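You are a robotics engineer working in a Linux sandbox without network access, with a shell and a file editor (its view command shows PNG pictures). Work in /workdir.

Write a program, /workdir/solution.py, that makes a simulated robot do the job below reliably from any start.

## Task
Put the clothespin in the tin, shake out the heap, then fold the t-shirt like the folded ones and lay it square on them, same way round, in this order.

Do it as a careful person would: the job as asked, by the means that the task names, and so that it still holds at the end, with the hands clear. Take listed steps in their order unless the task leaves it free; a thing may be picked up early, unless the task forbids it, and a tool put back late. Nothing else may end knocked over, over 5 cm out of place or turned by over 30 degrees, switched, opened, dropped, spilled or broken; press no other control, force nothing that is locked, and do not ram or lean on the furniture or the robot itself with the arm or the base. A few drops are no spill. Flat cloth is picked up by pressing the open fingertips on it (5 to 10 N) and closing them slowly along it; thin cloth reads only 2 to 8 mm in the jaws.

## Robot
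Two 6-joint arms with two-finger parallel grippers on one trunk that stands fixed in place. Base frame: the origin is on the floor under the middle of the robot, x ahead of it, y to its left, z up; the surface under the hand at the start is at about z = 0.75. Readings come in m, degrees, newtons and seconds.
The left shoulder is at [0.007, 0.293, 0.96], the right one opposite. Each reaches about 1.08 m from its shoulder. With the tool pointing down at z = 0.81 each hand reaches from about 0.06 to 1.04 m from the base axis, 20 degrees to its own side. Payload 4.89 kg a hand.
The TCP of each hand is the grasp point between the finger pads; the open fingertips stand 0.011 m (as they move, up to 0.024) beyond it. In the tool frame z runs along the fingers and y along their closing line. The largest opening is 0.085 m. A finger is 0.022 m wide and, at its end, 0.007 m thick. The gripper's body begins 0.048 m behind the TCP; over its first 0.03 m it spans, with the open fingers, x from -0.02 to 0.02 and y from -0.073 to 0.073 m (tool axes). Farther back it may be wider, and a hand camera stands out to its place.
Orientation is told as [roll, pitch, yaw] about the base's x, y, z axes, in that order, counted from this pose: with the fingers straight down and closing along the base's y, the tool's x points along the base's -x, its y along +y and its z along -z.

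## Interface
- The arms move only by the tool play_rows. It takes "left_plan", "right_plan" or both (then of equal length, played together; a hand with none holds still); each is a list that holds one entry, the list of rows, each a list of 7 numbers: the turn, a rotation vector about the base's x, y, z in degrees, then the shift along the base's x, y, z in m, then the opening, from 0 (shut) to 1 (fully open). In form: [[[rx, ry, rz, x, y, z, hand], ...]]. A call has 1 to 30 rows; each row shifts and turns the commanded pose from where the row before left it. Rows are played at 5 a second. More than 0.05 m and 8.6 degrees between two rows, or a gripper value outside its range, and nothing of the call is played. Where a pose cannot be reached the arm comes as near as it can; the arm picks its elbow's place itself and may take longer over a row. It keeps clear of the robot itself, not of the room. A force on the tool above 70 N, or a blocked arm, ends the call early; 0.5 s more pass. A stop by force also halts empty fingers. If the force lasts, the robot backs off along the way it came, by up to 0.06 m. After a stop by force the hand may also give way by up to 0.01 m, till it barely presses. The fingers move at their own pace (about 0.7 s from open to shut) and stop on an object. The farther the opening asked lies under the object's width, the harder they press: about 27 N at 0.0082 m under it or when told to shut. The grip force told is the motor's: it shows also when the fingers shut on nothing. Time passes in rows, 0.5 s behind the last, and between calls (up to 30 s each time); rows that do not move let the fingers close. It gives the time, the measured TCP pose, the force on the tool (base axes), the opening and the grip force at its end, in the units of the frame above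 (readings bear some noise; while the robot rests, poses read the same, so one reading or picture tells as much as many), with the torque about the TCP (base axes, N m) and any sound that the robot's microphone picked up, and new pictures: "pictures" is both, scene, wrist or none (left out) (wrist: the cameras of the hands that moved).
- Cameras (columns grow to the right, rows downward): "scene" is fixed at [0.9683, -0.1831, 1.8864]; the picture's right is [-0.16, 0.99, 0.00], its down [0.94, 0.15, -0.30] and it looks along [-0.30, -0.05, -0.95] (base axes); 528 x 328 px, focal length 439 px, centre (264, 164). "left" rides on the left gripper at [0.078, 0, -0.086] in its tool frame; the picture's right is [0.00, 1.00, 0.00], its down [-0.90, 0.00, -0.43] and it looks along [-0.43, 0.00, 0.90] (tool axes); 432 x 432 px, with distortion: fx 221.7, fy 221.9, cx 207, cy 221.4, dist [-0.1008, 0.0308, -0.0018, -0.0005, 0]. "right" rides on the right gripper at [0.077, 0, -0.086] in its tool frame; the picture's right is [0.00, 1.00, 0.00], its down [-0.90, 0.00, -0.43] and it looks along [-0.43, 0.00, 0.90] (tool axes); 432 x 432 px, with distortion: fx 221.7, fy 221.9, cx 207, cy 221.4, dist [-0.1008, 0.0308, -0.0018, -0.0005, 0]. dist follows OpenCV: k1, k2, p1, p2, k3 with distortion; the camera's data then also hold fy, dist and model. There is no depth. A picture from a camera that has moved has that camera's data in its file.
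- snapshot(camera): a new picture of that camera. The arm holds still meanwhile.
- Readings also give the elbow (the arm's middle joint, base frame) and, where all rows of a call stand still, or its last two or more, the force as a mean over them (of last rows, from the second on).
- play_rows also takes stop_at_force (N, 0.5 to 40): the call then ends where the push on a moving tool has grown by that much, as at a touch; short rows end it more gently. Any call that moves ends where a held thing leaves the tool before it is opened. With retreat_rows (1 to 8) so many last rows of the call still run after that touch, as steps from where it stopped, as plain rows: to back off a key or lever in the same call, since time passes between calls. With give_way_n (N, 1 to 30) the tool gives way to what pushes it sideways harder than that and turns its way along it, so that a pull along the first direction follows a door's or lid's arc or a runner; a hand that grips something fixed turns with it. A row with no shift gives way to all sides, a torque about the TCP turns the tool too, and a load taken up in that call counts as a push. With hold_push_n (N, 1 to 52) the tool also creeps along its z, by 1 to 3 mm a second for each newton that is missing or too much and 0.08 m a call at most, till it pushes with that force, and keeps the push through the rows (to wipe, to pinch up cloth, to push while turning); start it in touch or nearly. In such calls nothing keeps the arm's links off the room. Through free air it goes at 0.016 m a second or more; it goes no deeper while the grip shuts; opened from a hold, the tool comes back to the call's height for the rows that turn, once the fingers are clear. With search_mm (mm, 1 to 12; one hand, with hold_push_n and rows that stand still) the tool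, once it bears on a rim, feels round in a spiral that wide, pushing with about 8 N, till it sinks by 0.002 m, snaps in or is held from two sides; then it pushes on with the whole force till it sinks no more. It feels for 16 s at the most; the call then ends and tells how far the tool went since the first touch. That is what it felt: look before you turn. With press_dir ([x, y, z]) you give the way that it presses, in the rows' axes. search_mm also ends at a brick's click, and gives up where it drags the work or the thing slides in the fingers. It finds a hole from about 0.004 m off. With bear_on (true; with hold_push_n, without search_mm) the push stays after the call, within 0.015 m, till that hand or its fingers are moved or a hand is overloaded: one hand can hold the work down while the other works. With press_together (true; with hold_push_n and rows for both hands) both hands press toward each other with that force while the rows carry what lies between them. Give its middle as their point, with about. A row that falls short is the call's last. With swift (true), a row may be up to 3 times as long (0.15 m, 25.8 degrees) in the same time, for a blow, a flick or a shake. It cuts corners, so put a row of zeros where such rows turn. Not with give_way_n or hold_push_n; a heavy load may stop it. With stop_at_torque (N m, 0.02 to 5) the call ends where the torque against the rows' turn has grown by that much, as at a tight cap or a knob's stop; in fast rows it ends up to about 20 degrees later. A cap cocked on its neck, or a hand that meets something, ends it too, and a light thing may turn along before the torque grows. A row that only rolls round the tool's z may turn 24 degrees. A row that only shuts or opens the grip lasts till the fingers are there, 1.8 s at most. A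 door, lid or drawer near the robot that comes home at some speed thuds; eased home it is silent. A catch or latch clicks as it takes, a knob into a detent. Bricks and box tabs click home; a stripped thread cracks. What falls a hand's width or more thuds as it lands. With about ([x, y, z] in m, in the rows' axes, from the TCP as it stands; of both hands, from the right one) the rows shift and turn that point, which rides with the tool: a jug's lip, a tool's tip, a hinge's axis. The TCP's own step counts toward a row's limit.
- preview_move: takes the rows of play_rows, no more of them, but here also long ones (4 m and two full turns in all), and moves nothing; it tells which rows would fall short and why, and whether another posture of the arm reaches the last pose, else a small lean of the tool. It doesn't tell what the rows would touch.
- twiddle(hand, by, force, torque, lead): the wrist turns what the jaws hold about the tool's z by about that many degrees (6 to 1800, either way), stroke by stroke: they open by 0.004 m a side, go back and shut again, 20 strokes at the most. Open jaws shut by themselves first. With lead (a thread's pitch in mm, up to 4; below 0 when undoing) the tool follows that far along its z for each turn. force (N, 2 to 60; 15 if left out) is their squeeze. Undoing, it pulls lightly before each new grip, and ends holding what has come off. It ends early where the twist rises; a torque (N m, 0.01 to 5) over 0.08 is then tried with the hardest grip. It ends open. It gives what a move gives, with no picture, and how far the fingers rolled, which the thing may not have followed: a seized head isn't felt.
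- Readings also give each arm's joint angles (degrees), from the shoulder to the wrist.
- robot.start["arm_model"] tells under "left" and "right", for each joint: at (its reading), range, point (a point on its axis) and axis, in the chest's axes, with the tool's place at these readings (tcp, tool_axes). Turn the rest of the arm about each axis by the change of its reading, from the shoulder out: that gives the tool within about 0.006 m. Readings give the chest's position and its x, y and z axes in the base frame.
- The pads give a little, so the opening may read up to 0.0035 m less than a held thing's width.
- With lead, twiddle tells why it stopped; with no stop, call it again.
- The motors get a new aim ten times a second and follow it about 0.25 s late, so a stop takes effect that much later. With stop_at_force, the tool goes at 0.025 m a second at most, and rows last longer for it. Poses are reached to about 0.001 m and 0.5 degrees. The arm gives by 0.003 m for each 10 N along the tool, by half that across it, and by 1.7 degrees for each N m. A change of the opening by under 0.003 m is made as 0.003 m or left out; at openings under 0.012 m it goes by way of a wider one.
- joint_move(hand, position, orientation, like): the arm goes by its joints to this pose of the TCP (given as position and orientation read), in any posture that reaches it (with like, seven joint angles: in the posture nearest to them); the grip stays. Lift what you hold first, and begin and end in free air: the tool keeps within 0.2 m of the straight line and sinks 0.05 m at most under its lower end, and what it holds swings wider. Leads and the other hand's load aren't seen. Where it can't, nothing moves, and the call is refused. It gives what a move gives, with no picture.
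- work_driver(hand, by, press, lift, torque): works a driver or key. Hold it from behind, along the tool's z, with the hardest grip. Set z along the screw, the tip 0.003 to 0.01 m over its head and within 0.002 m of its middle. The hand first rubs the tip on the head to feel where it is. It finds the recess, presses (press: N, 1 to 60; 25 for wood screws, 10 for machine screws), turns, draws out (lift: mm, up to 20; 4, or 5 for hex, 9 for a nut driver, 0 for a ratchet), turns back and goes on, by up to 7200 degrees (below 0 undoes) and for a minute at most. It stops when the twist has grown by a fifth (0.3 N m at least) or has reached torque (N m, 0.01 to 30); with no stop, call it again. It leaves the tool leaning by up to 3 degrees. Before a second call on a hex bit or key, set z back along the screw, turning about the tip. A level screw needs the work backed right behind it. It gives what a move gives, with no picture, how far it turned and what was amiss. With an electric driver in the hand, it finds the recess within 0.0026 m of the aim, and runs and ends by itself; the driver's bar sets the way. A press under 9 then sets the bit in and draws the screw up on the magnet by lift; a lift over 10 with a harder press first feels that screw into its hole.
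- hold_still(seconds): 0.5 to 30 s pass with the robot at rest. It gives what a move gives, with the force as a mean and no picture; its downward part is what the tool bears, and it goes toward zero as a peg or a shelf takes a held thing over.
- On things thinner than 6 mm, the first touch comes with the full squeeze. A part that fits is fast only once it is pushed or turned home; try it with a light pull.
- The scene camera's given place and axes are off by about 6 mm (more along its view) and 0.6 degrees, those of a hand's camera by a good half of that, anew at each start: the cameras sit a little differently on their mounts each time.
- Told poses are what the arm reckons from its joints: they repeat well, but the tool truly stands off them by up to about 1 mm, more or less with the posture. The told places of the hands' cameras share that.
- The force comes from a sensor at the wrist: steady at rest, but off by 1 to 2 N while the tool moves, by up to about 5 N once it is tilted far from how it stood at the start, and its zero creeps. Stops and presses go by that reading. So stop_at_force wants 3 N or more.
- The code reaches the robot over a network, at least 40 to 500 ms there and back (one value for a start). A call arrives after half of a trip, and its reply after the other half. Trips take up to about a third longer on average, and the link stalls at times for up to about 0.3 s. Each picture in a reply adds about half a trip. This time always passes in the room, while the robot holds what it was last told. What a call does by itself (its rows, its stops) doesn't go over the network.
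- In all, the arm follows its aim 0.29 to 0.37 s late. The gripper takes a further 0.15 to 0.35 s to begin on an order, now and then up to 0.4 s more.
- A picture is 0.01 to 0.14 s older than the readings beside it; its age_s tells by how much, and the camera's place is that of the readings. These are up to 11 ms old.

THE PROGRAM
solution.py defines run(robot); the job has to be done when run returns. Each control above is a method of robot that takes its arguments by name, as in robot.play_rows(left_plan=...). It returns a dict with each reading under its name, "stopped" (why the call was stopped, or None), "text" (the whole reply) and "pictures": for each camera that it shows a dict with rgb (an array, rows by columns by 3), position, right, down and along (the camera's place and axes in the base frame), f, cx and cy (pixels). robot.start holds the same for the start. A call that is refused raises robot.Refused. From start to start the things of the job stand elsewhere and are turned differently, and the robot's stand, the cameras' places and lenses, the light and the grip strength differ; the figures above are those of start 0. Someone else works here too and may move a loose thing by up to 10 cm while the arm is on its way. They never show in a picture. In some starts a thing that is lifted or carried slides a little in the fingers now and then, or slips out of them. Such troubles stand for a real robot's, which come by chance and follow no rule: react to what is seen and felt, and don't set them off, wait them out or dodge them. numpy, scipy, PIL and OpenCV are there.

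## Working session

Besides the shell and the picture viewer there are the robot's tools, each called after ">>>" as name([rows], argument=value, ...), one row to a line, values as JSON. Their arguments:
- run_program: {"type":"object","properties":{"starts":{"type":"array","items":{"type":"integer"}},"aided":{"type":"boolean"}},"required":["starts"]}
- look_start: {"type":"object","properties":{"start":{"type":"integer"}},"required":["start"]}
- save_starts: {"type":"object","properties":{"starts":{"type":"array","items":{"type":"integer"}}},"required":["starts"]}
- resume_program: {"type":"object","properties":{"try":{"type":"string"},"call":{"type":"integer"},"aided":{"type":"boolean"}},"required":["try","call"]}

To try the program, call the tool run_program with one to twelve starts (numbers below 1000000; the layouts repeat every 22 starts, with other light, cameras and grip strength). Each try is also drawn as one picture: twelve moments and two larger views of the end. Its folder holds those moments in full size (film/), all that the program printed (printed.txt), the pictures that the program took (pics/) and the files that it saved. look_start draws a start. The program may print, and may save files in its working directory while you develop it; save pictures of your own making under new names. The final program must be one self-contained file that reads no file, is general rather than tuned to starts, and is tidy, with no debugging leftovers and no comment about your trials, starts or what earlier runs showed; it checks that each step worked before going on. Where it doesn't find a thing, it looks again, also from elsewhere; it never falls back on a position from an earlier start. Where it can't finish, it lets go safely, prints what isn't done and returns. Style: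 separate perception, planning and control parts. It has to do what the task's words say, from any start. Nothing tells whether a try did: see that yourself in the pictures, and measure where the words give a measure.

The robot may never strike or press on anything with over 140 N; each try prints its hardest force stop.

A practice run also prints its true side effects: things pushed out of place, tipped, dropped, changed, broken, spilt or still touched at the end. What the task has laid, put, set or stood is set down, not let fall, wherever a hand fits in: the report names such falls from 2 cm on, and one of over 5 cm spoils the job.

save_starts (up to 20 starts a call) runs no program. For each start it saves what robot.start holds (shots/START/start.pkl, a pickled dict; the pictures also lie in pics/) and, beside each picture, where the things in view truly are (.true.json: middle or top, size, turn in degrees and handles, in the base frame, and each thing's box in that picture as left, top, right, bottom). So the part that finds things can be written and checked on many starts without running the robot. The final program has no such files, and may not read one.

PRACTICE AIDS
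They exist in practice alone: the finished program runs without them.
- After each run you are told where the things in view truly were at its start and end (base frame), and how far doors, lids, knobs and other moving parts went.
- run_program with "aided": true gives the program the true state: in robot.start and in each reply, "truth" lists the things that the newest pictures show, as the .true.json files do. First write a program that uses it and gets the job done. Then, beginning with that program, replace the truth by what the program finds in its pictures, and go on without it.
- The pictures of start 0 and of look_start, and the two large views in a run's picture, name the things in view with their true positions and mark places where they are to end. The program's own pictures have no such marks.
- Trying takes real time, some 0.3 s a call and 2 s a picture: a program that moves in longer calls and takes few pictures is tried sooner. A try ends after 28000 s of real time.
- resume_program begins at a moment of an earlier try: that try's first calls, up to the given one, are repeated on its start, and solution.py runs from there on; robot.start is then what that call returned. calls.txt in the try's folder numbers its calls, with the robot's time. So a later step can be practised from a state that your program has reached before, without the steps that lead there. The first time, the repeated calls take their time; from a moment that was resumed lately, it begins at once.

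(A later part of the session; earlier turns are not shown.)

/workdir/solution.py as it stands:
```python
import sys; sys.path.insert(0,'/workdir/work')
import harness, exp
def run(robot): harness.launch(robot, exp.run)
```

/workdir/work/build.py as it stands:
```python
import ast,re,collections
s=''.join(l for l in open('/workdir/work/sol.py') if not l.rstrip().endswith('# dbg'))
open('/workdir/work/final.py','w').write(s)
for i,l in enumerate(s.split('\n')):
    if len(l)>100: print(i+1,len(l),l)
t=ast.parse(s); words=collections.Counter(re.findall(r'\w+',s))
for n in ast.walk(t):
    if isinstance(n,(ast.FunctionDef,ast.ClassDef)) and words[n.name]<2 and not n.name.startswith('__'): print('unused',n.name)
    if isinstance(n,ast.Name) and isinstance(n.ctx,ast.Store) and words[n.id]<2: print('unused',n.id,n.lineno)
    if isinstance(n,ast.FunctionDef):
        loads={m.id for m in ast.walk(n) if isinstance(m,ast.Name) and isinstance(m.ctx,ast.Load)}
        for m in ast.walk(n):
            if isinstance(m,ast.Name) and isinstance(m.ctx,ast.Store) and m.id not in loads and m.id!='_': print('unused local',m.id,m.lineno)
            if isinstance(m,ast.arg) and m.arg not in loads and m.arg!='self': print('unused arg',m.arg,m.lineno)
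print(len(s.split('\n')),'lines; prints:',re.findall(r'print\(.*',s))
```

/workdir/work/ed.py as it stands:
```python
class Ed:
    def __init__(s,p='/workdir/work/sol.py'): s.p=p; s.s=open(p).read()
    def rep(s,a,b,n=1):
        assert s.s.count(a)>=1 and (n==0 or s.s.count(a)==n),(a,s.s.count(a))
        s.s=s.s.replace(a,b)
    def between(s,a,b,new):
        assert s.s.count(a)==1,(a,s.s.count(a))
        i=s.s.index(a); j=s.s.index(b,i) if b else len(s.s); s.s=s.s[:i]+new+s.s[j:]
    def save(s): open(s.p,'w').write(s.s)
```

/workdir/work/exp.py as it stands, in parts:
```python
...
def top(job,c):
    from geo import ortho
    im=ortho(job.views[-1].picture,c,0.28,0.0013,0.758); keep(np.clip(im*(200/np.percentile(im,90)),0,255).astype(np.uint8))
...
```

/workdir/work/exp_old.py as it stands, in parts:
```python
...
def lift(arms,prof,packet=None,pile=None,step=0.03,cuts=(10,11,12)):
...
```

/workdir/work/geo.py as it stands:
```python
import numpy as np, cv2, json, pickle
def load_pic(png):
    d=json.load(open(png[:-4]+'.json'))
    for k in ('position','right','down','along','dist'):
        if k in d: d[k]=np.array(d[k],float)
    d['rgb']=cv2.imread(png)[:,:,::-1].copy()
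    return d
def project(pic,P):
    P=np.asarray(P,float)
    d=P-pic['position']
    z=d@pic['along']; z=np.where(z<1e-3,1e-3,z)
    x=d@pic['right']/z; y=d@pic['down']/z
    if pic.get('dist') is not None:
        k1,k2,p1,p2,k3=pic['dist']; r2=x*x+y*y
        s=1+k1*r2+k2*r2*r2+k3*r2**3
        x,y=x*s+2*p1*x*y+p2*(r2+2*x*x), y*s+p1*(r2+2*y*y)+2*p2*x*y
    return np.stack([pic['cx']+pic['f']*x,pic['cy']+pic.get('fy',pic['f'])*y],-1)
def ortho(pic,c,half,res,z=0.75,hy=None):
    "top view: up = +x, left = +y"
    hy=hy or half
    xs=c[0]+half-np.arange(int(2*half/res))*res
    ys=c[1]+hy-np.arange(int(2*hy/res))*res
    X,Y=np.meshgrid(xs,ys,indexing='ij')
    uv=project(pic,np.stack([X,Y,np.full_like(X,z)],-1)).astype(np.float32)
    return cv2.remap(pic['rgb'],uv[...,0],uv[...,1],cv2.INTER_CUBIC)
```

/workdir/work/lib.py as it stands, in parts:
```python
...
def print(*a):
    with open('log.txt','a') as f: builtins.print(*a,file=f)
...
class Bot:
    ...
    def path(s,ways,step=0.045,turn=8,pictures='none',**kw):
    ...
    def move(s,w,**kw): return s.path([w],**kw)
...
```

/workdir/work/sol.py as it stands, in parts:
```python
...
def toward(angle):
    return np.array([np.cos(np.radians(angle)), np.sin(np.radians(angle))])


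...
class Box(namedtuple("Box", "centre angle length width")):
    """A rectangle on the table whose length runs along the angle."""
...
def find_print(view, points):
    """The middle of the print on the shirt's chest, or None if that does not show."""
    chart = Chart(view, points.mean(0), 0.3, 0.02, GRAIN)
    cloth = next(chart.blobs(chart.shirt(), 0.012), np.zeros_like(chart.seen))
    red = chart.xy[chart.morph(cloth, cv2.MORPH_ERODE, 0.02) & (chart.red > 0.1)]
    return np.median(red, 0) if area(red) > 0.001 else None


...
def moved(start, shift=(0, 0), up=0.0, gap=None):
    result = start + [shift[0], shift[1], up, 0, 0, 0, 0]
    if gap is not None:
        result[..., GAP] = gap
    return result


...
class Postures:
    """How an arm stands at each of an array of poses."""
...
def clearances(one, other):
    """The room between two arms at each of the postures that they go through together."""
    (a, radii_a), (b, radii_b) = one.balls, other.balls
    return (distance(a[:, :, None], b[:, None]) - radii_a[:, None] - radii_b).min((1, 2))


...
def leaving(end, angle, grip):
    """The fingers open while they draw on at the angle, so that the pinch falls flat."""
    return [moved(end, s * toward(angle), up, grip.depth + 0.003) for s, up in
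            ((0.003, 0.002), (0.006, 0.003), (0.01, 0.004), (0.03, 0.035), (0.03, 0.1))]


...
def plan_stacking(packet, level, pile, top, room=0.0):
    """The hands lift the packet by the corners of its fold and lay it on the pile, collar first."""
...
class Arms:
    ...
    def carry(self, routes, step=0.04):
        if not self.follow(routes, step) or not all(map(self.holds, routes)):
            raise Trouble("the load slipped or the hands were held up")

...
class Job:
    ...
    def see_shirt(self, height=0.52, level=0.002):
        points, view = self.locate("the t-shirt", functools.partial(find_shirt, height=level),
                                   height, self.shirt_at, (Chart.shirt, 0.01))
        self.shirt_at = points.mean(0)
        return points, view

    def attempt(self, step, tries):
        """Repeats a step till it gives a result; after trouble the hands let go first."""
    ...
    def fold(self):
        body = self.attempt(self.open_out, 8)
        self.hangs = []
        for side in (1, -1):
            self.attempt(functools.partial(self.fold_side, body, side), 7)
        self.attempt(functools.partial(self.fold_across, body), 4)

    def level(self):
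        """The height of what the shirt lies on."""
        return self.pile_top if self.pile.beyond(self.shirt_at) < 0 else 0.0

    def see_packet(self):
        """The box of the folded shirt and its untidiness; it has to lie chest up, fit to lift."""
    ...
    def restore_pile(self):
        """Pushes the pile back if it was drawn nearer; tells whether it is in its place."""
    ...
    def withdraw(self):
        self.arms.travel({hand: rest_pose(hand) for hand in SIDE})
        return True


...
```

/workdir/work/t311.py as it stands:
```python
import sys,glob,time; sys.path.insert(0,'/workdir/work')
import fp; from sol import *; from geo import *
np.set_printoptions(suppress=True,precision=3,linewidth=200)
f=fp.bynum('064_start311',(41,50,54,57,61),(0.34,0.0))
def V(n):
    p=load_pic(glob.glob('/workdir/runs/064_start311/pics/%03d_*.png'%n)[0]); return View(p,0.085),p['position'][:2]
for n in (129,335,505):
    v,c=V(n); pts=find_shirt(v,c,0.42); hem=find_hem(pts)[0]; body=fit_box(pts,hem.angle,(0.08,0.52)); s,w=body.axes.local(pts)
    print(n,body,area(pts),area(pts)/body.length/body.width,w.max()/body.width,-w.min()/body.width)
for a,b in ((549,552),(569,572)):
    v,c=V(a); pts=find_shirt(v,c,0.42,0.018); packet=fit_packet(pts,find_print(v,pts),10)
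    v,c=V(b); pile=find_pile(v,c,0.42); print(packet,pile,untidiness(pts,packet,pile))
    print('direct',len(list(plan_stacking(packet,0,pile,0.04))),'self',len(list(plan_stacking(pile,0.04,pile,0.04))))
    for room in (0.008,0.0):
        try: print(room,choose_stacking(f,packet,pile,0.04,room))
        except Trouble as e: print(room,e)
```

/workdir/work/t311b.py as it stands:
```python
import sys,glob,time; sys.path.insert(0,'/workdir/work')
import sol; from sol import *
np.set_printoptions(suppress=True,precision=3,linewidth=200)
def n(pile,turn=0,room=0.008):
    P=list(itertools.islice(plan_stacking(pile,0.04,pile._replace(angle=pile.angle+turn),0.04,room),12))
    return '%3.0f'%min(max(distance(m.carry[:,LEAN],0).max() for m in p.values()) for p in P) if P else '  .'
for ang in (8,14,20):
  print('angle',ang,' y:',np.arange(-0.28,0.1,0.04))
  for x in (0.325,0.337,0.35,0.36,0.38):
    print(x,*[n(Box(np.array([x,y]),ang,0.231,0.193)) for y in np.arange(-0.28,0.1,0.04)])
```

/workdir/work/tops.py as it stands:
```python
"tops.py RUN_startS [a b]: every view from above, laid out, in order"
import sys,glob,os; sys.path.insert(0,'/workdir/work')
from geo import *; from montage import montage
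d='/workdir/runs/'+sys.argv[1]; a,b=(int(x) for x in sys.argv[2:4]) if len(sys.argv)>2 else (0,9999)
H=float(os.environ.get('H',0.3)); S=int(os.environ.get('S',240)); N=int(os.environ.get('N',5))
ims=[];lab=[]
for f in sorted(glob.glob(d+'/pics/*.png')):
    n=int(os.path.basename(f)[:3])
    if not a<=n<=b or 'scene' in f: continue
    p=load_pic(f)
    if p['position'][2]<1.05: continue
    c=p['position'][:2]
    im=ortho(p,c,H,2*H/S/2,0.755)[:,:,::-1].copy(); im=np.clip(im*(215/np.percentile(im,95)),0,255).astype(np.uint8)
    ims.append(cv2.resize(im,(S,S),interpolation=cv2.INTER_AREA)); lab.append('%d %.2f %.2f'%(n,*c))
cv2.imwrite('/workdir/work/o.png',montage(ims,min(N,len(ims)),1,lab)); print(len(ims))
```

```bash
cd /workdir; python3 - <<'E'
import sys; sys.path.insert(0,'/workdir/work')
from ed import Ed
e=Ed()
e.rep("        self.hangs = []\n\n    def locate","        self.hangs, self.neat = [], False\n\n    def locate")
e.rep('''        """The box of the folded shirt and its untidiness; it has to lie chest up, fit to lift."""
        points, view = self.see_shirt(0.4, self.level() + 0.018)
        chest = find_print(view, points)
''','''        """The box of the folded shirt, which has to lie chest up and fit to be lifted."""
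        points, view = self.see_shirt(0.4, self.level() + 0.018)
        chest, self.neat = find_print(view, points), False
''')
e.rep('''            if flaw < 1.7:
                return packet, flaw
''','''            if flaw < 1.7:
                self.neat = flaw < 1.3
                return packet
''')
e.rep("packet, _ = self.see_packet()","packet = self.see_packet()")
e.rep("packet, flaw = self.see_packet()","packet = self.see_packet()")
e.rep("if flaw > 1.3 or not self.level():","if not (self.neat and self.level()):")
e.rep('''        self.restore_pile()
        self.fold()
''','''        self.restore_pile()
        if not self.neat:
            self.fold()
''')
e.save()
E
python3 work/t311b.py; python3 work/t311.py | tail -4
cat >> work/exp.py <<'E'
def on(job,angle):
    job.box=Box(np.zeros(2),angle,0.42,0.32); job.attempt(functools.partial(job.fold_across,job.box),4)
    try: job.attempt(job.stack,3)
    finally: top(job,job.shirt_at)
    job.restore_pile(); job.withdraw()
E
echo "f311(job),on(job,15)" > work/queue.txt
```

```text
angle 8  y: [-0.28 -0.24 -0.2  -0.16 -0.12 -0.08 -0.04  0.    0.04  0.08]
0.325   .   .   .  26  19  20  20  22  25  25
0.337   .   .   .  26  24  24  25  25  25  25
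0.35   .   .  30  24  24  24  25  25  25  25
0.36   .   .  26  24  24  25  25  25  25  25
0.38   .  27  26  24  24  25  25  25  25  25
angle 14  y: [-0.28 -0.24 -0.2  -0.16 -0.12 -0.08 -0.04  0.    0.04  0.08]
0.325   .   .   .   .   .   .  27  20  26  26
0.337   .   .   .  34  26  24  25  25  25  25
0.35   .   .  30  26  25  24  25  25  25  25
0.36   .   .  27  24  24  25  25  25  25  25
0.38  19  26  24  24  25  25  25  25  25  25
angle 20  y: [-0.28 -0.24 -0.2  -0.16 -0.12 -0.08 -0.04  0.    0.04  0.08]
0.325   .   .   .  35   .  34  28  20  24  26
0.337   .   .   .  27  15  22  22  23  25  25
0.35   .   .  26  24  24  24  25  25  25  25
0.36   .  19  26  25  24  25  25  25  25  25
0.38   .  19  24  25  25  25  25  25  25  25
Box(centre=array([0.496, 0.093]), angle=np.float64(11.060916302339203), length=np.float64(0.22907760278471656), width=np.float64(0.20237879705013187)) Box(centre=array([ 0.337, -0.191]), angle=np.float64(14.11242127417816), length=np.float64(0.2308286527968602), width=np.float64(0.19353814586569879)) 0.678758726324857
direct 0 self 0
0.008 (Box(centre=array([0.42, 0.12]), angle=np.float64(14.11242127417816), length=np.float64(0.22907760278471656), width=np.float64(0.20237879705013187)), Box(centre=array([ 0.328, -0.152]), angle=np.float64(14.11242127417816), length=np.float64(0.2308286527968602), width=np.float64(0.19353814586569879)))
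0.0 (Box(centre=array([0.42, 0.12]), angle=np.float64(14.11242127417816), length=np.float64(0.22907760278471656), width=np.float64(0.20237879705013187)), Box(centre=array([ 0.328, -0.152]), angle=np.float64(14.11242127417816), length=np.float64(0.2308286527968602), width=np.float64(0.19353814586569879)))
```

>>> resume_program(try="064_start311", call=135)

```text
start 311: the program ran to its end; ended at 292 s after 88 calls; force stops 0; side effects: none; picture: runs/067_start311/film.png
truly, at the start (base frame, m): clothespin middle [0.339, -0.027, 0.758], turned -178.0 degrees; peg tin top [0.568, -0.342, 0.754], turned -79.0 degrees; blue t-shirt middle [0.319, 0.332, 0.782], its own corners (two of the hem, then the upper outer ends) [[0.346, 0.257, 0.751], [0.318, 0.325, 0.751], [0.4, 0.407, 0.751], [0.261, 0.258, 0.751]], the middle of its top edge [0.317, 0.419, 0.755], 21% lying open; sponge middle [0.52, 0.45, 0.766]; paper offcut middle [0.651, 0.433, 0.75], its own corners [[0.631, 0.44, 0.75], [0.647, 0.403, 0.75], [0.65, 0.402, 0.75], [0.67, 0.458, 0.75]], 100% lying open; pencil middle [0.6, 0.36, 0.754], turned -2.0 degrees; paper square middle [0.72, 0.16, 0.751], its own corners [[0.667, 0.206, 0.75], [0.674, 0.107, 0.751], [0.773, 0.113, 0.75], [0.766, 0.213, 0.751]], 100% lying open; rose stem middle [0.63, 0.305, 0.752], turned 2.0 degrees; glue gun switch middle [0.92, 0.45, 0.903], slid to 0.0 (shut 0.0, open 0.009); paper offcut middle [0.757, 0.412, 0.75], its own corners [[0.727, 0.401, 0.75], [0.729, 0.398, 0.75], [0.77, 0.396, 0.75], [0.773, 0.439, 0.75]], 100% lying open; hot glue stick middle [0.92, 0.504, 0.878], slid to 0.0 (shut 0.0, open 0.07); paper calyx middle [0.86, -0.04, 0.766], its own corners [[0.838, -0.019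, 0.75], [0.834, -0.054, 0.75], [0.865, -0.07, 0.75], [0.873, -0.013, 0.75]], 100% lying open; glue dish middle [0.86, 0.045, 0.768], turned -90.0 degrees; rose stem middle [0.63, 0.27, 0.752], turned 0.0 degrees; wide three-petal cone middle [0.732, -0.304, 0.768], its own corners [[0.697, -0.27, 0.766], [0.704, -0.343, 0.759], [0.723, -0.343, 0.78], [0.758, -0.298, 0.753]], 49% lying open; tin middle [0.568, -0.342, 0.767], turned -79.0 degrees
truly, at the end (base frame, m): clothespin middle [0.568, -0.339, 0.762], turned 101.0 degrees; peg tin top [0.568, -0.342, 0.754], turned -79.0 degrees; blue t-shirt middle [0.349, -0.377, 0.804], its own corners (two of the hem, then the upper outer ends) [[0.404, -0.329, 0.801], [0.424, -0.434, 0.797], [0.396, -0.414, 0.804], [0.383, -0.336, 0.799]], the middle of its top edge [0.468, -0.37, 0.792], 32% lying open; sponge middle [0.52, 0.45, 0.766]; tin middle [0.568, -0.342, 0.767], turned -79.0 degrees; pencil middle [0.6, 0.36, 0.754], turned -2.0 degrees; folded t-shirt middle [0.351, -0.365, 0.781], turned -79.0 degrees; rose stem middle [0.63, 0.305, 0.752], turned 2.0 degrees; folded t-shirt middle [0.354, -0.358, 0.76], turned -80.0 degrees; rose stem middle [0.63, 0.27, 0.752], turned 0.0 degrees; narrow three-petal cone middle [0.729, -0.386, 0.777], its own corners [[0.703, -0.357, 0.752], [0.717, -0.424, 0.752], [0.754, -0.414, 0.752], [0.759, -0.359, 0.751]], 67% lying open; wide three-petal cone middle [0.732, -0.304, 0.768], its own corners [[0.697, -0.27, 0.766], [0.704, -0.343, 0.759], [0.723, -0.343, 0.78], [0.758, -0.298, 0.753]], 49% lying open; wide two-petal cone middle [0.796, -0.436, 0.761], its own corners [[0.766, -0.428, 0.773], [0.786, -0.463, 0.751], [0.797, -0.47, 0.765], [0.814, -0.421, 0.754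]], 47% lying open; paper square middle [0.72, 0.16, 0.751], its own corners [[0.666, 0.206, 0.75], [0.674, 0.106, 0.751], [0.774, 0.114, 0.75], [0.766, 0.214, 0.751]], 100% lying open; one-petal cone middle [0.84, -0.501, 0.756], its own corners [[0.824, -0.489, 0.763], [0.822, -0.511, 0.761], [0.857, -0.503, 0.752], [0.857, -0.499, 0.752]], 84% lying open
truly, parts that move: glue gun switch slides from 0 (shut) to 9 (open) mm: 0 at the start, 0 to 0 on the way, 0 at the end; hot glue stick slides from 0 (shut) to 70 (open) mm: 0 at the start, 0 to 0 on the way, 0 at the end
```

```bash
cd /workdir; grep -v "fall short\|every row\|      T" runs/067_start311/log.txt | cut -c1-235 | head -70; S=240 N=5 H=0.26 python3 work/tops.py 067_start311
```

```text
Sat Dec 26 05:46:12 2026
  * variant f311(job),on(job,15)
#2 179.3 w1 n1 travel<look<look L [0.52, 0.519, 1.061] [0, 0, 0] F[0.0, 0.6, 0.6] o0.0848 R [0.526, -0.03, 1.175] [0, 7, 0] F[0.2, -0.5, -0.1] o0.0852 
#3 snapshot {'camera': 'right'} view<look<look<locate
  * strip Box(centre=array([ 0.468, -0.034]), angle=np.float64(16.220659954399956), length=np.float64(0.43051716112639504), width=np.float64(0.1800503982733052)) 0.9984030617876923
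#23 187.7 w2 n7 travel<pinch<move_cloth L [0.642, 0.103, 0.856] [0, 10, -14] F[-0.2, -0.5, 0.1] o0.0440 R [0.681, -0.043, 0.854] [0, 0, 106] F[-0.1, -0.1, -0.4] o0.0444 
#24 snapshot {'camera': 'left'} view<pinch<move_cloth
#25 snapshot {'camera': 'right'} view<pinch<move_cloth
#26 190.7 w8 n4 pinch<move_cloth<fold_across L [0.643, 0.102, 0.776] [0, 10, -14] F[-0.7, 0.4, 2.3] o0.0440 R [0.681, -0.042, 0.776] [0, 0, 107] F[-0.5, -0.7, 4.2] o0.0448 
#27 192.1 w8 n3 draw<pinch<move_cloth L [0.638, 0.081, 0.778] [0, 10, -14] F[0.1, 1.1, 6.2] o0.0032 R [0.661, -0.048, 0.778] [0, 0, 106] F[1.7, 0.3, 5.3] o0.0000 
#28 194.7 w13 n2 draw<pinch<move_cloth R [0.681, -0.043, 0.793] [0, 0, 106] F[-0.7, 0.0, -0.4] o0.0440 
#29 196.0 w8 n3 pinch<move_cloth<fold_across R [0.677, -0.044, 0.776] [0, 0, 106] F[-0.3, 0.0, 3.9] o0.0444 
#30 197.4 w9 n3 draw<pinch<move_cloth R [0.657, -0.05, 0.778] [0, 0, 106] F[2.5, 0.0, 7.8] o0.0020 
#31 202.8 w34 n23 lay<move_cloth<fold_across L [0.207, -0.046, 0.794] [-12, -7, -133] F[-1.1, 0.2, -0.2] o0.0028 R [0.251, -0.171, 0.796] [0, -5, 106] F[0.7, 0.1, 0.4] o0.0020 
#32 204.7 w10 n6 draw<lay<move_cloth L [0.18, -0.053, 0.894] [-17, -12, -132] F[-1.0, 0.1, -0.5] o0.0308 R [0.222, -0.179, 0.895] [4, -6, 106] F[0.0, -0.3, -0.8] o0.0308 
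#34 207.5 w2 n9 travel<look<look L [0.519, 0.482, 1.062] [-1, 0, 0] F[-0.9, -0.7, 0.4] o0.0852 R [0.42, -0.068, 1.055] [0, 7, 0] F[0.0, -0.2, 0.1] o0.0848 
#35 snapshot {'camera': 'right'} view<look<look<locate
  * packet Box(centre=array([ 0.317, -0.078]), angle=np.float64(-165.7565412639539), length=np.float64(0.2285289036870473), width=np.float64(0.1866457740169899)) 0.9642716801857854 0.003765818897776883 0.4466039976776831
#37 209.5 w1 n4 travel<look<look L [0.522, 0.3, 1.059] [1, 0, 0] F[-0.4, 0.3, 1.1] o0.0852 R [0.414, -0.375, 1.035] [0, 7, 0] F[0.3, -0.3, -0.2] o0.0848 
#38 snapshot {'camera': 'right'} view<look<look<locate
  * pile Box(centre=array([ 0.35 , -0.379]), angle=np.float64(9.563329450199632), length=np.float64(0.23092746702121758), width=np.float64(0.19289933185469743))
#40 216.2 w2 n7 travel<approach<slide L [0.317, -0.078, 0.843] [0, 0, -76] F[0.0, -0.2, 1.5] o0.0812 R [0.521, -0.628, 1.06] [0, 0, 0] F[-0.4, -0.8, -0.4] o0.0848 
#41 218.5 w11 n4 draw<slide<line_up L [0.318, -0.078, 0.767] [0, 0, -75] F[-0.8, 0.2, 9.7] o0.0808 
#42 224.3 w41 n25 draw<slide<line_up L [0.373, 0.072, 0.767] [0, 0, 107] F[0.3, 0.4, 10.0] o0.0808 
#43 225.5 w5 n2 draw<slide<line_up L [0.372, 0.074, 0.844] [0, 0, 107] F[-0.2, 0.3, 0.7] o0.0792 STOP stopped in row 2 (left hand): the held thing left the tool; the commanded pose is now the measured one
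      > stopped in row 2 (left hand): the held thing left the tool; the commanded pose is now the measured one
#44 226.4 w1 n1 draw<slide<line_up L [0.372, 0.072, 0.845] [0, 0, 106] F[-0.2, -0.3, 0.2] o0.0792 
#46 229.0 w2 n8 travel<approach<push L [0.52, 0.3, 1.06] [0, 0, 0] F[0.3, 0.4, 1.3] o0.0828 R [0.375, -0.532, 0.869] [0, -25, 100] F[1.0, 0.4, -0.2] o0.0848 
#47 233.8 w3 n3 push<shift_pile<line_up R [0.372, -0.514, 0.77] [0, -25, 100] F[0.8, 0.8, -0.3] o0.0848 
#48 238.4 w5 n19 draw<push<shift_pile R [0.375, -0.327, 0.869] [0, -25, 99] F[0.2, 0.2, -0.2] o0.0848 
#50 240.7 w1 n7 travel<look<look L [0.52, 0.37, 1.061] [0, 0, 0] F[-0.1, -0.8, 0.4] o0.0828 R [0.417, -0.179, 1.035] [0, 7, 0] F[0.2, -0.3, -0.5] o0.0848 
#51 snapshot {'camera': 'right'} view<look<look<locate
#53 242.9 w1 n4 travel<look<look L [0.439, 0.072, 1.055] [0, 7, 0] F[-0.6, 0.4, 0.5] o0.0828 R [0.52, -0.479, 1.061] [0, 0, 0] F[0.1, -0.3, -0.2] o0.0848 
#54 snapshot {'camera': 'left'} view<look<look<locate
  * packet Box(centre=array([0.369, 0.068]), angle=np.float64(11.561342158452154), length=np.float64(0.2288202815107353), width=np.float64(0.18508393093372189)) 0.9654327250936153 0.004519084754777615 0.4320909363298084
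#56 245.8 w1 n4 travel<look<look L [0.52, 0.361, 1.062] [0, 0, 0] F[-0.7, 0.1, 1.0] o0.0828 R [0.403, -0.188, 1.035] [0, 7, 0] F[0.0, -0.8, -0.6] o0.0848 
#57 snapshot {'camera': 'right'} view<look<look<locate
  * pile Box(centre=array([ 0.335, -0.188]), angle=np.float64(14.568163312757576), length=np.float64(0.23085703904465954), width=np.float64(0.19378896871503093))
#60 249.7 w2 n9 travel<pinch<transfer L [0.252, 0.117, 0.856] [0, -10, -79] F[0.9, 0.5, 1.1] o0.0512 R [0.286, -0.033, 0.857] [0, -20, 122] F[0.6, 0.0, -0.1] o0.0512 
#61 snapshot {'camera': 'left'} view<pinch<transfer
#62 snapshot {'camera': 'right'} view<pinch<transfer
#63 251.8 w5 n4 pinch<transfer<stack L [0.253, 0.117, 0.778] [0, -10, -78] F[0.9, 0.9, 7.9] o0.0520 R [0.287, -0.033, 0.78] [0, -20, 122] F[0.0, 1.3, 6.1] o0.0516 
#64 253.2 w12 n3 draw<pinch<transfer L [0.277, 0.122, 0.783] [0, -10, -78] F[-0.9, -0.3, 7.3] o0.0052 R [0.309, -0.021, 0.783] [0, -20, 122] F[-0.1, -1.3, 4.9] o0.0020 
#65 254.9 w13 n2 draw<pinch<transfer R [0.287, -0.034, 0.797] [0, -20, 122] F[0.6, 0.4, -0.9] o0.0508 
#66 256.3 w10 n3 pinch<transfer<stack R [0.291, -0.031, 0.78] [0, -20, 122] F[0.4, 0.4, 7.8] o0.0516 
#67 258.3 w16 n3 draw<pinch<transfer R [0.314, -0.019, 0.783] [0, -20, 122] F[1.5, 0.3, 5.6] o0.0036 
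#68 265.0 w48 n30 lay<transfer<stack L [0.274, -0.13, 0.883] [10, -10, -76] F[0.4, 0.1, 1.4] o0.0048 R [0.313, -0.269, 0.882] [-6, -15, 125] F[0.9, 0.3, 0.3] o0.0036 
#69 266.4 w14 n3 lay<transfer<stack L [0.224, -0.143, 0.832] [25, -10, -78] F[0.9, -0.3, 2.6] o0.0048 R [0.271, -0.275, 0.834] [4, -6, 124] F[0.6, -0.5, 0.2] o0.0036 
#70 269.2 w14 n10 draw<lay<transfer L [0.208, -0.151, 0.933] [-4, -1, -75] F[0.2, 0.6, 0.2] o0.0376 R [0.251, -0.274, 0.927] [39, 1, 125] F[0.1, -1.2, -1.0] o0.0384 
#72 271.7 w2 n8 travel<look<look L [0.519, 0.362, 1.06] [0, 0, 0] F[-0.8, -0.4, 0.5] o0.0852 R [0.403, -0.188, 1.055] [0, 7, 0] F[-0.1, -0.6, -0.2] o0.0852 
#73 snapshot {'camera': 'right'} view<look<look<locate
  * packet Box(centre=array([ 0.337, -0.195]), angle=np.float64(8.253134089424654), length=np.float64(0.22659110933373605), width=np.float64(0.2036601649820417)) 0.9690865127361941 0.009587620676759627 0.6848300483399734
  * misfit 0.024003343667099535
#75 273.5 w1 n1 travel<look<look L [0.521, 0.356, 1.061] [1, 0, 0] F[-0.5, -0.1, 0.6] o0.0852 R [0.408, -0.194, 1.055] [0, 7, 0] F[0.6, -0.2, -0.6] o0.0852 
#76 snapshot {'camera': 'right'} view<look<look<locate
  * packet Box(centre=array([ 0.338, -0.195]), angle=np.float64(8.190861447575429), length=np.float64(0.22757502846616512), width=np.float64(0.20173902795199283)) 0.9719289140989117 0.009966015757018273 0.711858268358448
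  * misfit 0.02314406516850307
#78 275.9 w1 n1 travel<look<look L [0.52, 0.355, 1.06] [0, 0, 0] F[-0.1, -0.4, 0.7] o0.0852 R [0.409, -0.194, 1.055] [0, 7, 0] F[0.0, -0.2, -0.2] o0.0852 
#79 snapshot {'camera': 'right'} view<look<look<locate
  * packet Box(centre=array([ 0.338, -0.194]), angle=np.float64(8.190910071020907), length=np.float64(0.22781121555363337), width=np.float64(0.2021713492167168)) 0.9684542209861513 0.010566519823558704 0.7547514159684788
  * misfit 0.02328671409144859
#81 278.6 w2 n7 travel<approach<push L [0.52, 0.513, 1.06] [0, 0, 0] F[0.4, -0.4, 0.0] o0.0852 R [0.31, -0.033, 0.87] [0, -25, -81] F[-1.5, -1.0, -0.2] o0.0852 
#82 283.5 w3 n3 push<shift_pile<restore_pile R [0.314, -0.054, 0.77] [0, -25, -80] F[-0.7, -1.3, 0.3] o0.0852 
#83 288.1 w21 n19 draw<push<shift_pile R [0.323, -0.23, 0.869] [0, -25, -80] F[-0.9, -1.5, -0.4] o0.0852 
#85 290.4 w1 n7 travel<look<look L [0.52, 0.299, 1.06] [0, 0, 0] F[-0.4, 0.5, 0.0] o0.0852 R [0.417, -0.379, 1.055] [0, 7, 0] F[-0.2, -0.1, 0.1] o0.0852 
#86 snapshot {'camera': 'right'} view<look<look<locate
#88 292.2 w1 n2 travel<withdraw<on L [0.52, 0.401, 1.06] [0, 0, 0] F[-0.6, 0.1, 0.1] o0.0852 R [0.52, -0.399, 1.06] [0, 0, 0] F[-0.1, -0.5, -0.5] o0.0852 
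END Sat Dec 26 05:52:27 2026 wall 375
11
```

View /workdir/work/o.png

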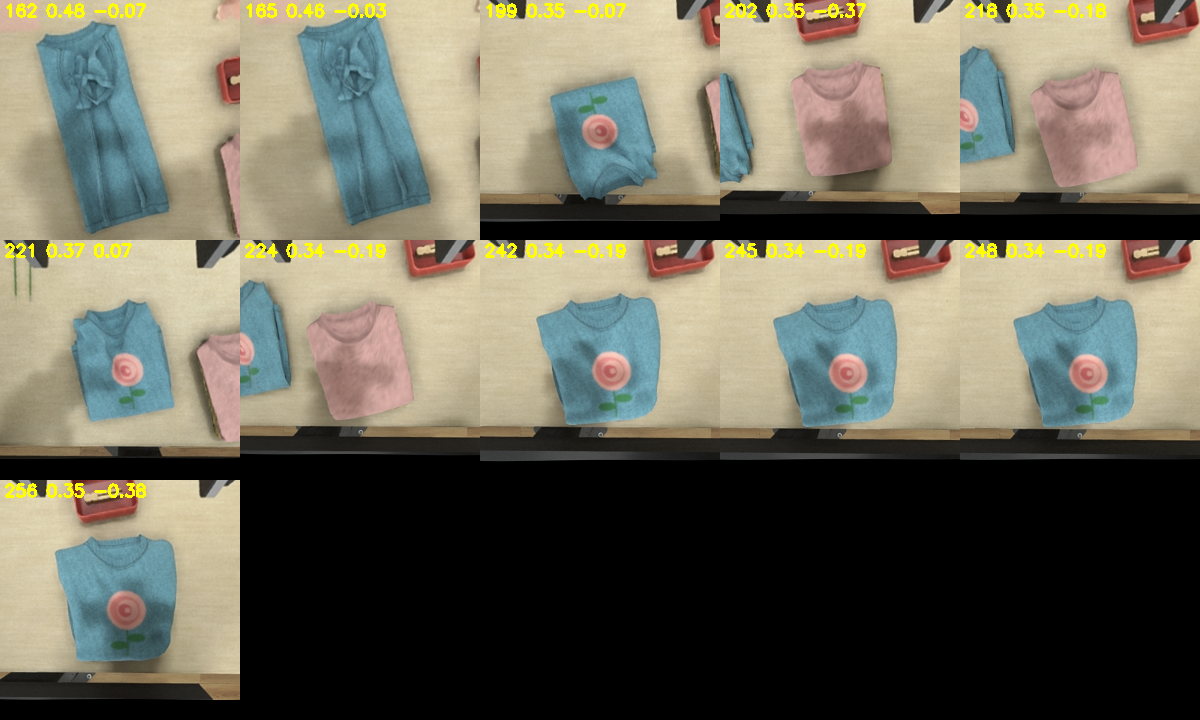

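```bash
cd /workdir; cat > work/stackstat.py <<'E'
import sys,glob,re,numpy as np
for d in sorted(sum((glob.glob('/workdir/runs/%s_*'%a) for a in sys.argv[1:]),[]),key=lambda d:int(d.split('start')[-1])%22):
    try: L=open(d+'/log.txt').read().split('\n')
    except: continue
    idx=[i for i,l in enumerate(L) if 'travel<pinch<transfer' in l]
    if not idx: continue
    i=idx[0]
    def box(l):
        m=re.findall(r'-?\d+\.\d*',l.replace('float64','')); return [float(x) for x in m]
    pk=box([l for l in L[:i] if l.startswith('  * packet')][-1]); pl=box([l for l in L[:i] if l.startswith('  * pile')][-1])
    aft=[l for l in L[i:] if l.startswith('  * packet')]
    if not aft: continue
    a=box(aft[0]); mis=[l for l in L[i:] if 'misfit' in l]
    lay=[l for l in L[i:] if ' lay<transfer' in l]; lv=[l for l in L[i:] if 'draw<lay<transfer' in l]
    ori=lambda l: re.findall(r'\] (\[[-\d, ]+\]) F',l)
    op=[re.findall(r'o0\.(\d+)',l) for l in L[i:i+30] if 'draw<pinch<transfer' in l and ' n3 ' in l]
    print('L%-2d'%(int(d.split('start')[-1])%22),d[-12:].replace('start',''),'pile %.2f %.2f %3.0f'%tuple(pl[:3]),'pinch',*ori(L[i]),'end',*ori(lay[1] if len(lay)>1 else lay[0]),'dw %.3f dl %.3f turn %4.1f'%(a[4]-pk[4],a[3]-pk[3],a[2]-pl[2]),mis[0][10:16] if mis else '',len(op))
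E
python3 work/stackstat.py 052 053 054 063 067 | sed 's/, /,/g'
```

```text
L0  053_264 pile 0.67 -0.40   9 pinch [0,-10,-87] [0,0,93] end [24,-10,-83] [-25,0,99] dw 0.009 dl 0.004 turn  2.3  0.012 1
L0  054_264 pile 0.67 -0.40   8 pinch [0,-10,-87] [-1,0,93] end [24,-10,-84] [-25,0,98] dw 0.010 dl 0.000 turn -2.0  0.019 1
L0  063_308 pile 0.67 -0.41   8 pinch [0,-10,-83] [0,0,97] end [25,-10,-84] [-25,0,98] dw 0.008 dl -0.003 turn -0.8  0.009 1
L1  053_265 pile 0.63 -0.45   7 pinch [0,10,91] [0,0,91] end [-24,10,96] [-25,0,97] dw 0.012 dl -0.005 turn  2.4  0.014 1
L1  063_309 pile 0.64 -0.45   7 pinch [0,10,92] [0,0,92] end [-24,10,94] [-25,0,97] dw 0.011 dl -0.007 turn -2.3  0.012 1
L2  053_266 pile 0.65 -0.45   5 pinch [0,-10,-89] [0,0,91] end [24,-10,-88] [-25,0,95] dw 0.012 dl 0.001 turn -2.4  0.011 1
L2  063_310 pile 0.64 -0.42   8 pinch [0,-10,-84] [0,0,96] end [25,-9,-84] [-25,0,98] dw 0.005 dl -0.007 turn -1.6  0.011 1
L3  053_267 pile 0.34 -0.19  14 pinch [0,-10,-78] [0,0,102] end [13,-6,-77] [3,7,104] dw 0.006 dl -0.006 turn -0.7  0.014 1
L3  054_267 pile 0.34 -0.19  15 pinch [0,-10,-80] [0,0,100] end [16,-7,-76] [1,6,105] dw 0.007 dl -0.005 turn -1.0  0.019 1
L3  067_311 pile 0.34 -0.19  15 pinch [0,-10,-79] [0,-20,122] end [25,-10,-78] [4,-6,124] dw 0.019 dl -0.002 turn -6.3  0.024 2
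L4  054_290 pile 0.34 -0.19   4 pinch [0,0,-95] [0,0,85] end [25,0,-85] [-1,10,94] dw 0.005 dl -0.006 turn -1.7  0.017 1
L5  063_313 pile 0.51 -0.32   2 pinch [0,-10,-86] [0,0,94] end [26,-10,-90] [-15,0,92] dw 0.012 dl -0.009 turn  1.3  0.013 2
L6  053_270 pile 0.54 -0.50  13 pinch [0,-28,-105] [0,20,95] end [20,-19,-100] [-23,19,99] dw 0.006 dl -0.001 turn -1.0  0.008 1
L9  054_273 pile 0.50 -0.07   6 pinch [0,0,-81] [0,0,99] end [25,0,-84] [-25,0,96] dw 0.010 dl 0.001 turn -0.0  0.010 1
L11 054_297 pile 0.72 -0.33   9 pinch [0,0,-83] [0,0,97] end [25,0,-81] [-25,0,99] dw 0.007 dl -0.003 turn  0.5  0.008 1
L13 053_277 pile 0.58 -0.49  12 pinch [0,-20,-86] [0,10,95] end [23,-19,-82] [-24,10,100] dw 0.011 dl -0.009 turn  0.3  0.013 1
L14 053_278 pile 0.44 -0.37  10 pinch [0,28,75] [0,10,95] end [-22,19,76] [-4,3,99] dw 0.009 dl -0.003 turn  1.6  0.009 1
L17 063_325 pile 0.59 -0.44   3 pinch [0,-10,-87] [0,0,93] end [25,-10,-89] [-25,0,93] dw 0.004 dl -0.005 turn  2.6  0.011 1
L18 063_326 pile 0.64 -0.32  -3 pinch [0,0,-96] [0,0,84] end [25,0,-92] [-25,0,87] dw 0.002 dl -0.002 turn -0.9  0.008 1
L20 063_328 pile 0.45 0.01   8 pinch [0,0,-78] [0,0,101] end [25,0,-82] [-25,0,98] dw 0.005 dl 0.005 turn  1.3  0.016 1
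L21 063_329 pile 0.55 -0.43   4 pinch [0,-10,-86] [0,0,94] end [25,-10,-88] [-25,0,94] dw 0.011 dl -0.005 turn  0.3  0.012 1
```

```bash
cd /workdir; cat > work/t311c.py <<'E'
import sys,glob,time; sys.path.insert(0,'/workdir/work')
import sol; from sol import *
np.set_printoptions(suppress=True,precision=3,linewidth=200)
packet=Box(np.array([0.369,0.068]),11.56,0.2288,0.185); pile=Box(np.array([0.335,-0.188]),14.57,0.231,0.194)
for moves in itertools.islice(plan_stacking(packet,0,pile,0.04),5):
    for h,m in moves.items(): print(h[0],'touch',m.touch[3:6].round(),'end',m.carry[-1,3:6].round(),'leave',m.leave[-1][3:6].round(),end=' ')
    print(); print('   ',clearances(*(Postures(h,np.array([m.hover,m.touch,m.shut,*m.carry,*m.leave])) for h,m in moves.items())))
E
python3 work/t311c.py; sed -n '/#57/,/#60/p' runs/067_start311/log.txt | cut -c1-200
```

```text
l touch [-78.   2. -10.] end [-75.  26.  -4.] leave [-75.  -3.  -2.] r touch [102.  -2.  10.] end [105.  -4.  -2.] leave [105. -33. -25.] 
    [0.076 0.076 0.078 0.078 0.077 0.077 0.077 0.077 0.077 0.077 0.077 0.077 0.072 0.048 0.047 0.052 0.044 0.001 0.001]
l touch [-78.   2. -10.] end [-75.  26.  -4.] leave [-75.  -3.  -2.] r touch [102.  -4.  20.] end [105.  -7.   2.] leave [105. -33. -24.] 
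    [0.092 0.092 0.093 0.093 0.093 0.093 0.093 0.093 0.093 0.093 0.093 0.093 0.084 0.04  0.038 0.048 0.055 0.003 0.003]
l touch [102.   2. -10.] end [105.  25. -16.] leave [105.  -3.  -2.] r touch [102.  -4.  20.] end [105.  -7.   2.] leave [105. -33. -24.] 
    [0.044 0.044 0.046 0.046 0.046 0.046 0.046 0.046 0.046 0.046 0.046 0.046 0.037 0.056 0.058 0.01  0.007 0.003 0.003]
l touch [-78.   2. -10.] end [-75.  26.  -4.] leave [-75.  -3.  -2.] r touch [122. -10.  17.] end [125.  -7.   3.] leave [125. -32. -23.] 
    [0.099 0.099 0.092 0.092 0.092 0.092 0.092 0.092 0.092 0.092 0.092 0.092 0.088 0.037 0.036 0.045 0.053 0.001 0.001]
l touch [102.   2. -10.] end [105.  25. -16.] leave [105.  -3.  -2.] r touch [122. -10.  17.] end [125.  -7.   3.] leave [125. -32. -23.] 
    [0.051 0.051 0.044 0.045 0.045 0.045 0.045 0.045 0.045 0.045 0.045 0.045 0.041 0.06  0.062 0.013 0.01  0.001 0.001]
#57 snapshot {'camera': 'right'} view<look<look<locate
  * pile Box(centre=array([ 0.335, -0.188]), angle=np.float64(14.568163312757576), length=np.float64(0.23085703904465954), width=np.float64(0.19378896871503093))
#58 preview w0.7 every row is in reach
#59 preview w0.3 every row is in reach
#60 249.7 w2 n9 travel<pinch<transfer L [0.252, 0.117, 0.856] [0, -10, -79] F[0.9, 0.5, 1.1] o0.0512 R [0.286, -0.033, 0.857] [0, -20, 122] F[0.6, 0.0, -0.1] o0.0512 
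```

```bash
cd /workdir; python3 - <<'E'
import sys; sys.path.insert(0,'/workdir/work')
from ed import Ed
e=Ed()
e.rep('''def leaving(end, angle, grip):
    """The fingers open while they draw on at the angle, so that the pinch falls flat."""
    return [moved(end, s * toward(angle), up, grip.depth + 0.003) for s, up in
            ((0.003, 0.002), (0.006, 0.003), (0.01, 0.004), (0.03, 0.035), (0.03, 0.1))]
''','''def leaving(hand, end, angle, grip):
    """The fingers open while they draw on at the angle, so that the pinch falls flat."""
    far = 0.03 if Postures(hand, moved(end, 0.03 * toward(angle), 0.035)[None]).fits[0] else 0.012
    return [moved(end, s * toward(angle), up, grip.depth + 0.003) for s, up in
            ((0.003, 0.002), (0.006, 0.003), (0.01, 0.004), (far, 0.035), (far, 0.1))]
''')
e.rep("*leaving(end, move.grip.heading, move.grip)])","*leaving(hand, end, move.grip.heading, move.grip)])")
e.rep("leave = leaving(carry[-1],","leave = leaving(hand, carry[-1],")
e.save()
E
python3 work/t311c.py; python3 work/t311b.py
```

```text
l touch [-78.   2. -10.] end [-75.  26.  -4.] leave [-75.  13.  -3.] r touch [102.   0.   0.] end [105.  -1.  -7.] leave [105. -10. -12.] 
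    [0.061 0.061 0.061 0.061 0.061 0.061 0.061 0.061 0.061 0.061 0.061 0.061 0.06  0.048 0.049 0.037 0.031 0.027 0.022]
l touch [-78.   0.   0.] end [-75.  24.   6.] leave [-75.  13.   5.] r touch [102.  -2.  10.] end [105.  -4.  -2.] leave [105. -12.  -9.] 
    [0.061 0.061 0.061 0.061 0.061 0.061 0.061 0.061 0.061 0.061 0.061 0.061 0.047 0.019 0.018 0.019 0.008 0.003 0.003]
l touch [-78.   2. -10.] end [-75.  26.  -4.] leave [-75.  13.  -3.] r touch [102.   2. -10.] end [105.   2. -12.] leave [105.  -7. -16.] 
    [0.035 0.035 0.035 0.035 0.035 0.035 0.035 0.035 0.035 0.035 0.035 0.035 0.035 0.031 0.031 0.021 0.016 0.009 0.009]
l touch [-78.   2. -10.] end [-75.  26.  -4.] leave [-75.  13.  -3.] r touch [102.  -2.  10.] end [105.  -4.  -2.] leave [105. -12.  -9.] 
    [0.076 0.076 0.078 0.078 0.077 0.077 0.077 0.077 0.077 0.077 0.077 0.077 0.072 0.048 0.047 0.052 0.044 0.037 0.035]
l touch [-78.   2. -10.] end [-75.  26.  -4.] leave [-75.  13.  -3.] r touch [-78.  -2.  10.] end [-75.  -4.  -2.] leave [-75. -12.  -9.] 
    [0.029 0.029 0.03  0.03  0.03  0.03  0.03  0.03  0.03  0.03  0.03  0.03  0.022 0.018 0.017 0.011 0.006 0.001 0.002]
angle 8  y: [-0.28 -0.24 -0.2  -0.16 -0.12 -0.08 -0.04  0.    0.04  0.08]
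0.325   .   .   .  26  19  20  20  22  25  25
0.337   .   .   .  26  24  24  25  25  25  25
0.35   .   .  30  24  24  24  25  25  25  25
0.36   .   .  26  24  24  25  25  25  25  25
0.38   .  27  26  24  24  25  25  25  25  25
angle 14  y: [-0.28 -0.24 -0.2  -0.16 -0.12 -0.08 -0.04  0.    0.04  0.08]
0.325   .   .   .   .   .  34  27  20  26  26
0.337   .   .   .  26  24  24  25  25  25  25
0.35   .   .  30  26  24  25  25  25  25  25
0.36   .   .  27  24  25  25  25  25  25  25
0.38  19  26  24  24  25  25  25  25  25  25
angle 20  y: [-0.28 -0.24 -0.2  -0.16 -0.12 -0.08 -0.04  0.    0.04  0.08]
0.325   .   .   .  35   .  34  27  20  24  26
0.337   .   .   .  24  23  22  16  23  25  25
0.35   .   .  26  25  24  25  25  25  25  25
0.36   .  19  26  25  24  25  25  25  25  25
0.38   .  19  24  25  25  25  25  25  25  25
```

```bash
cd /workdir; cp work/wrap_sol.py solution.py; cat solution.py; python3 work/build.py
```

```text
import sys; sys.path.insert(0,'/workdir/work')
import harness, sol
def run(robot): harness.launch(robot, sol.run)
unused run
1663 lines; prints: ['print(view, points):', 'print(view, points) is not None', 'print(view, points), False', 'print(f"Not done: {name} ({trouble}).")', 'print(f"Not done: {shirt}.")']
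```

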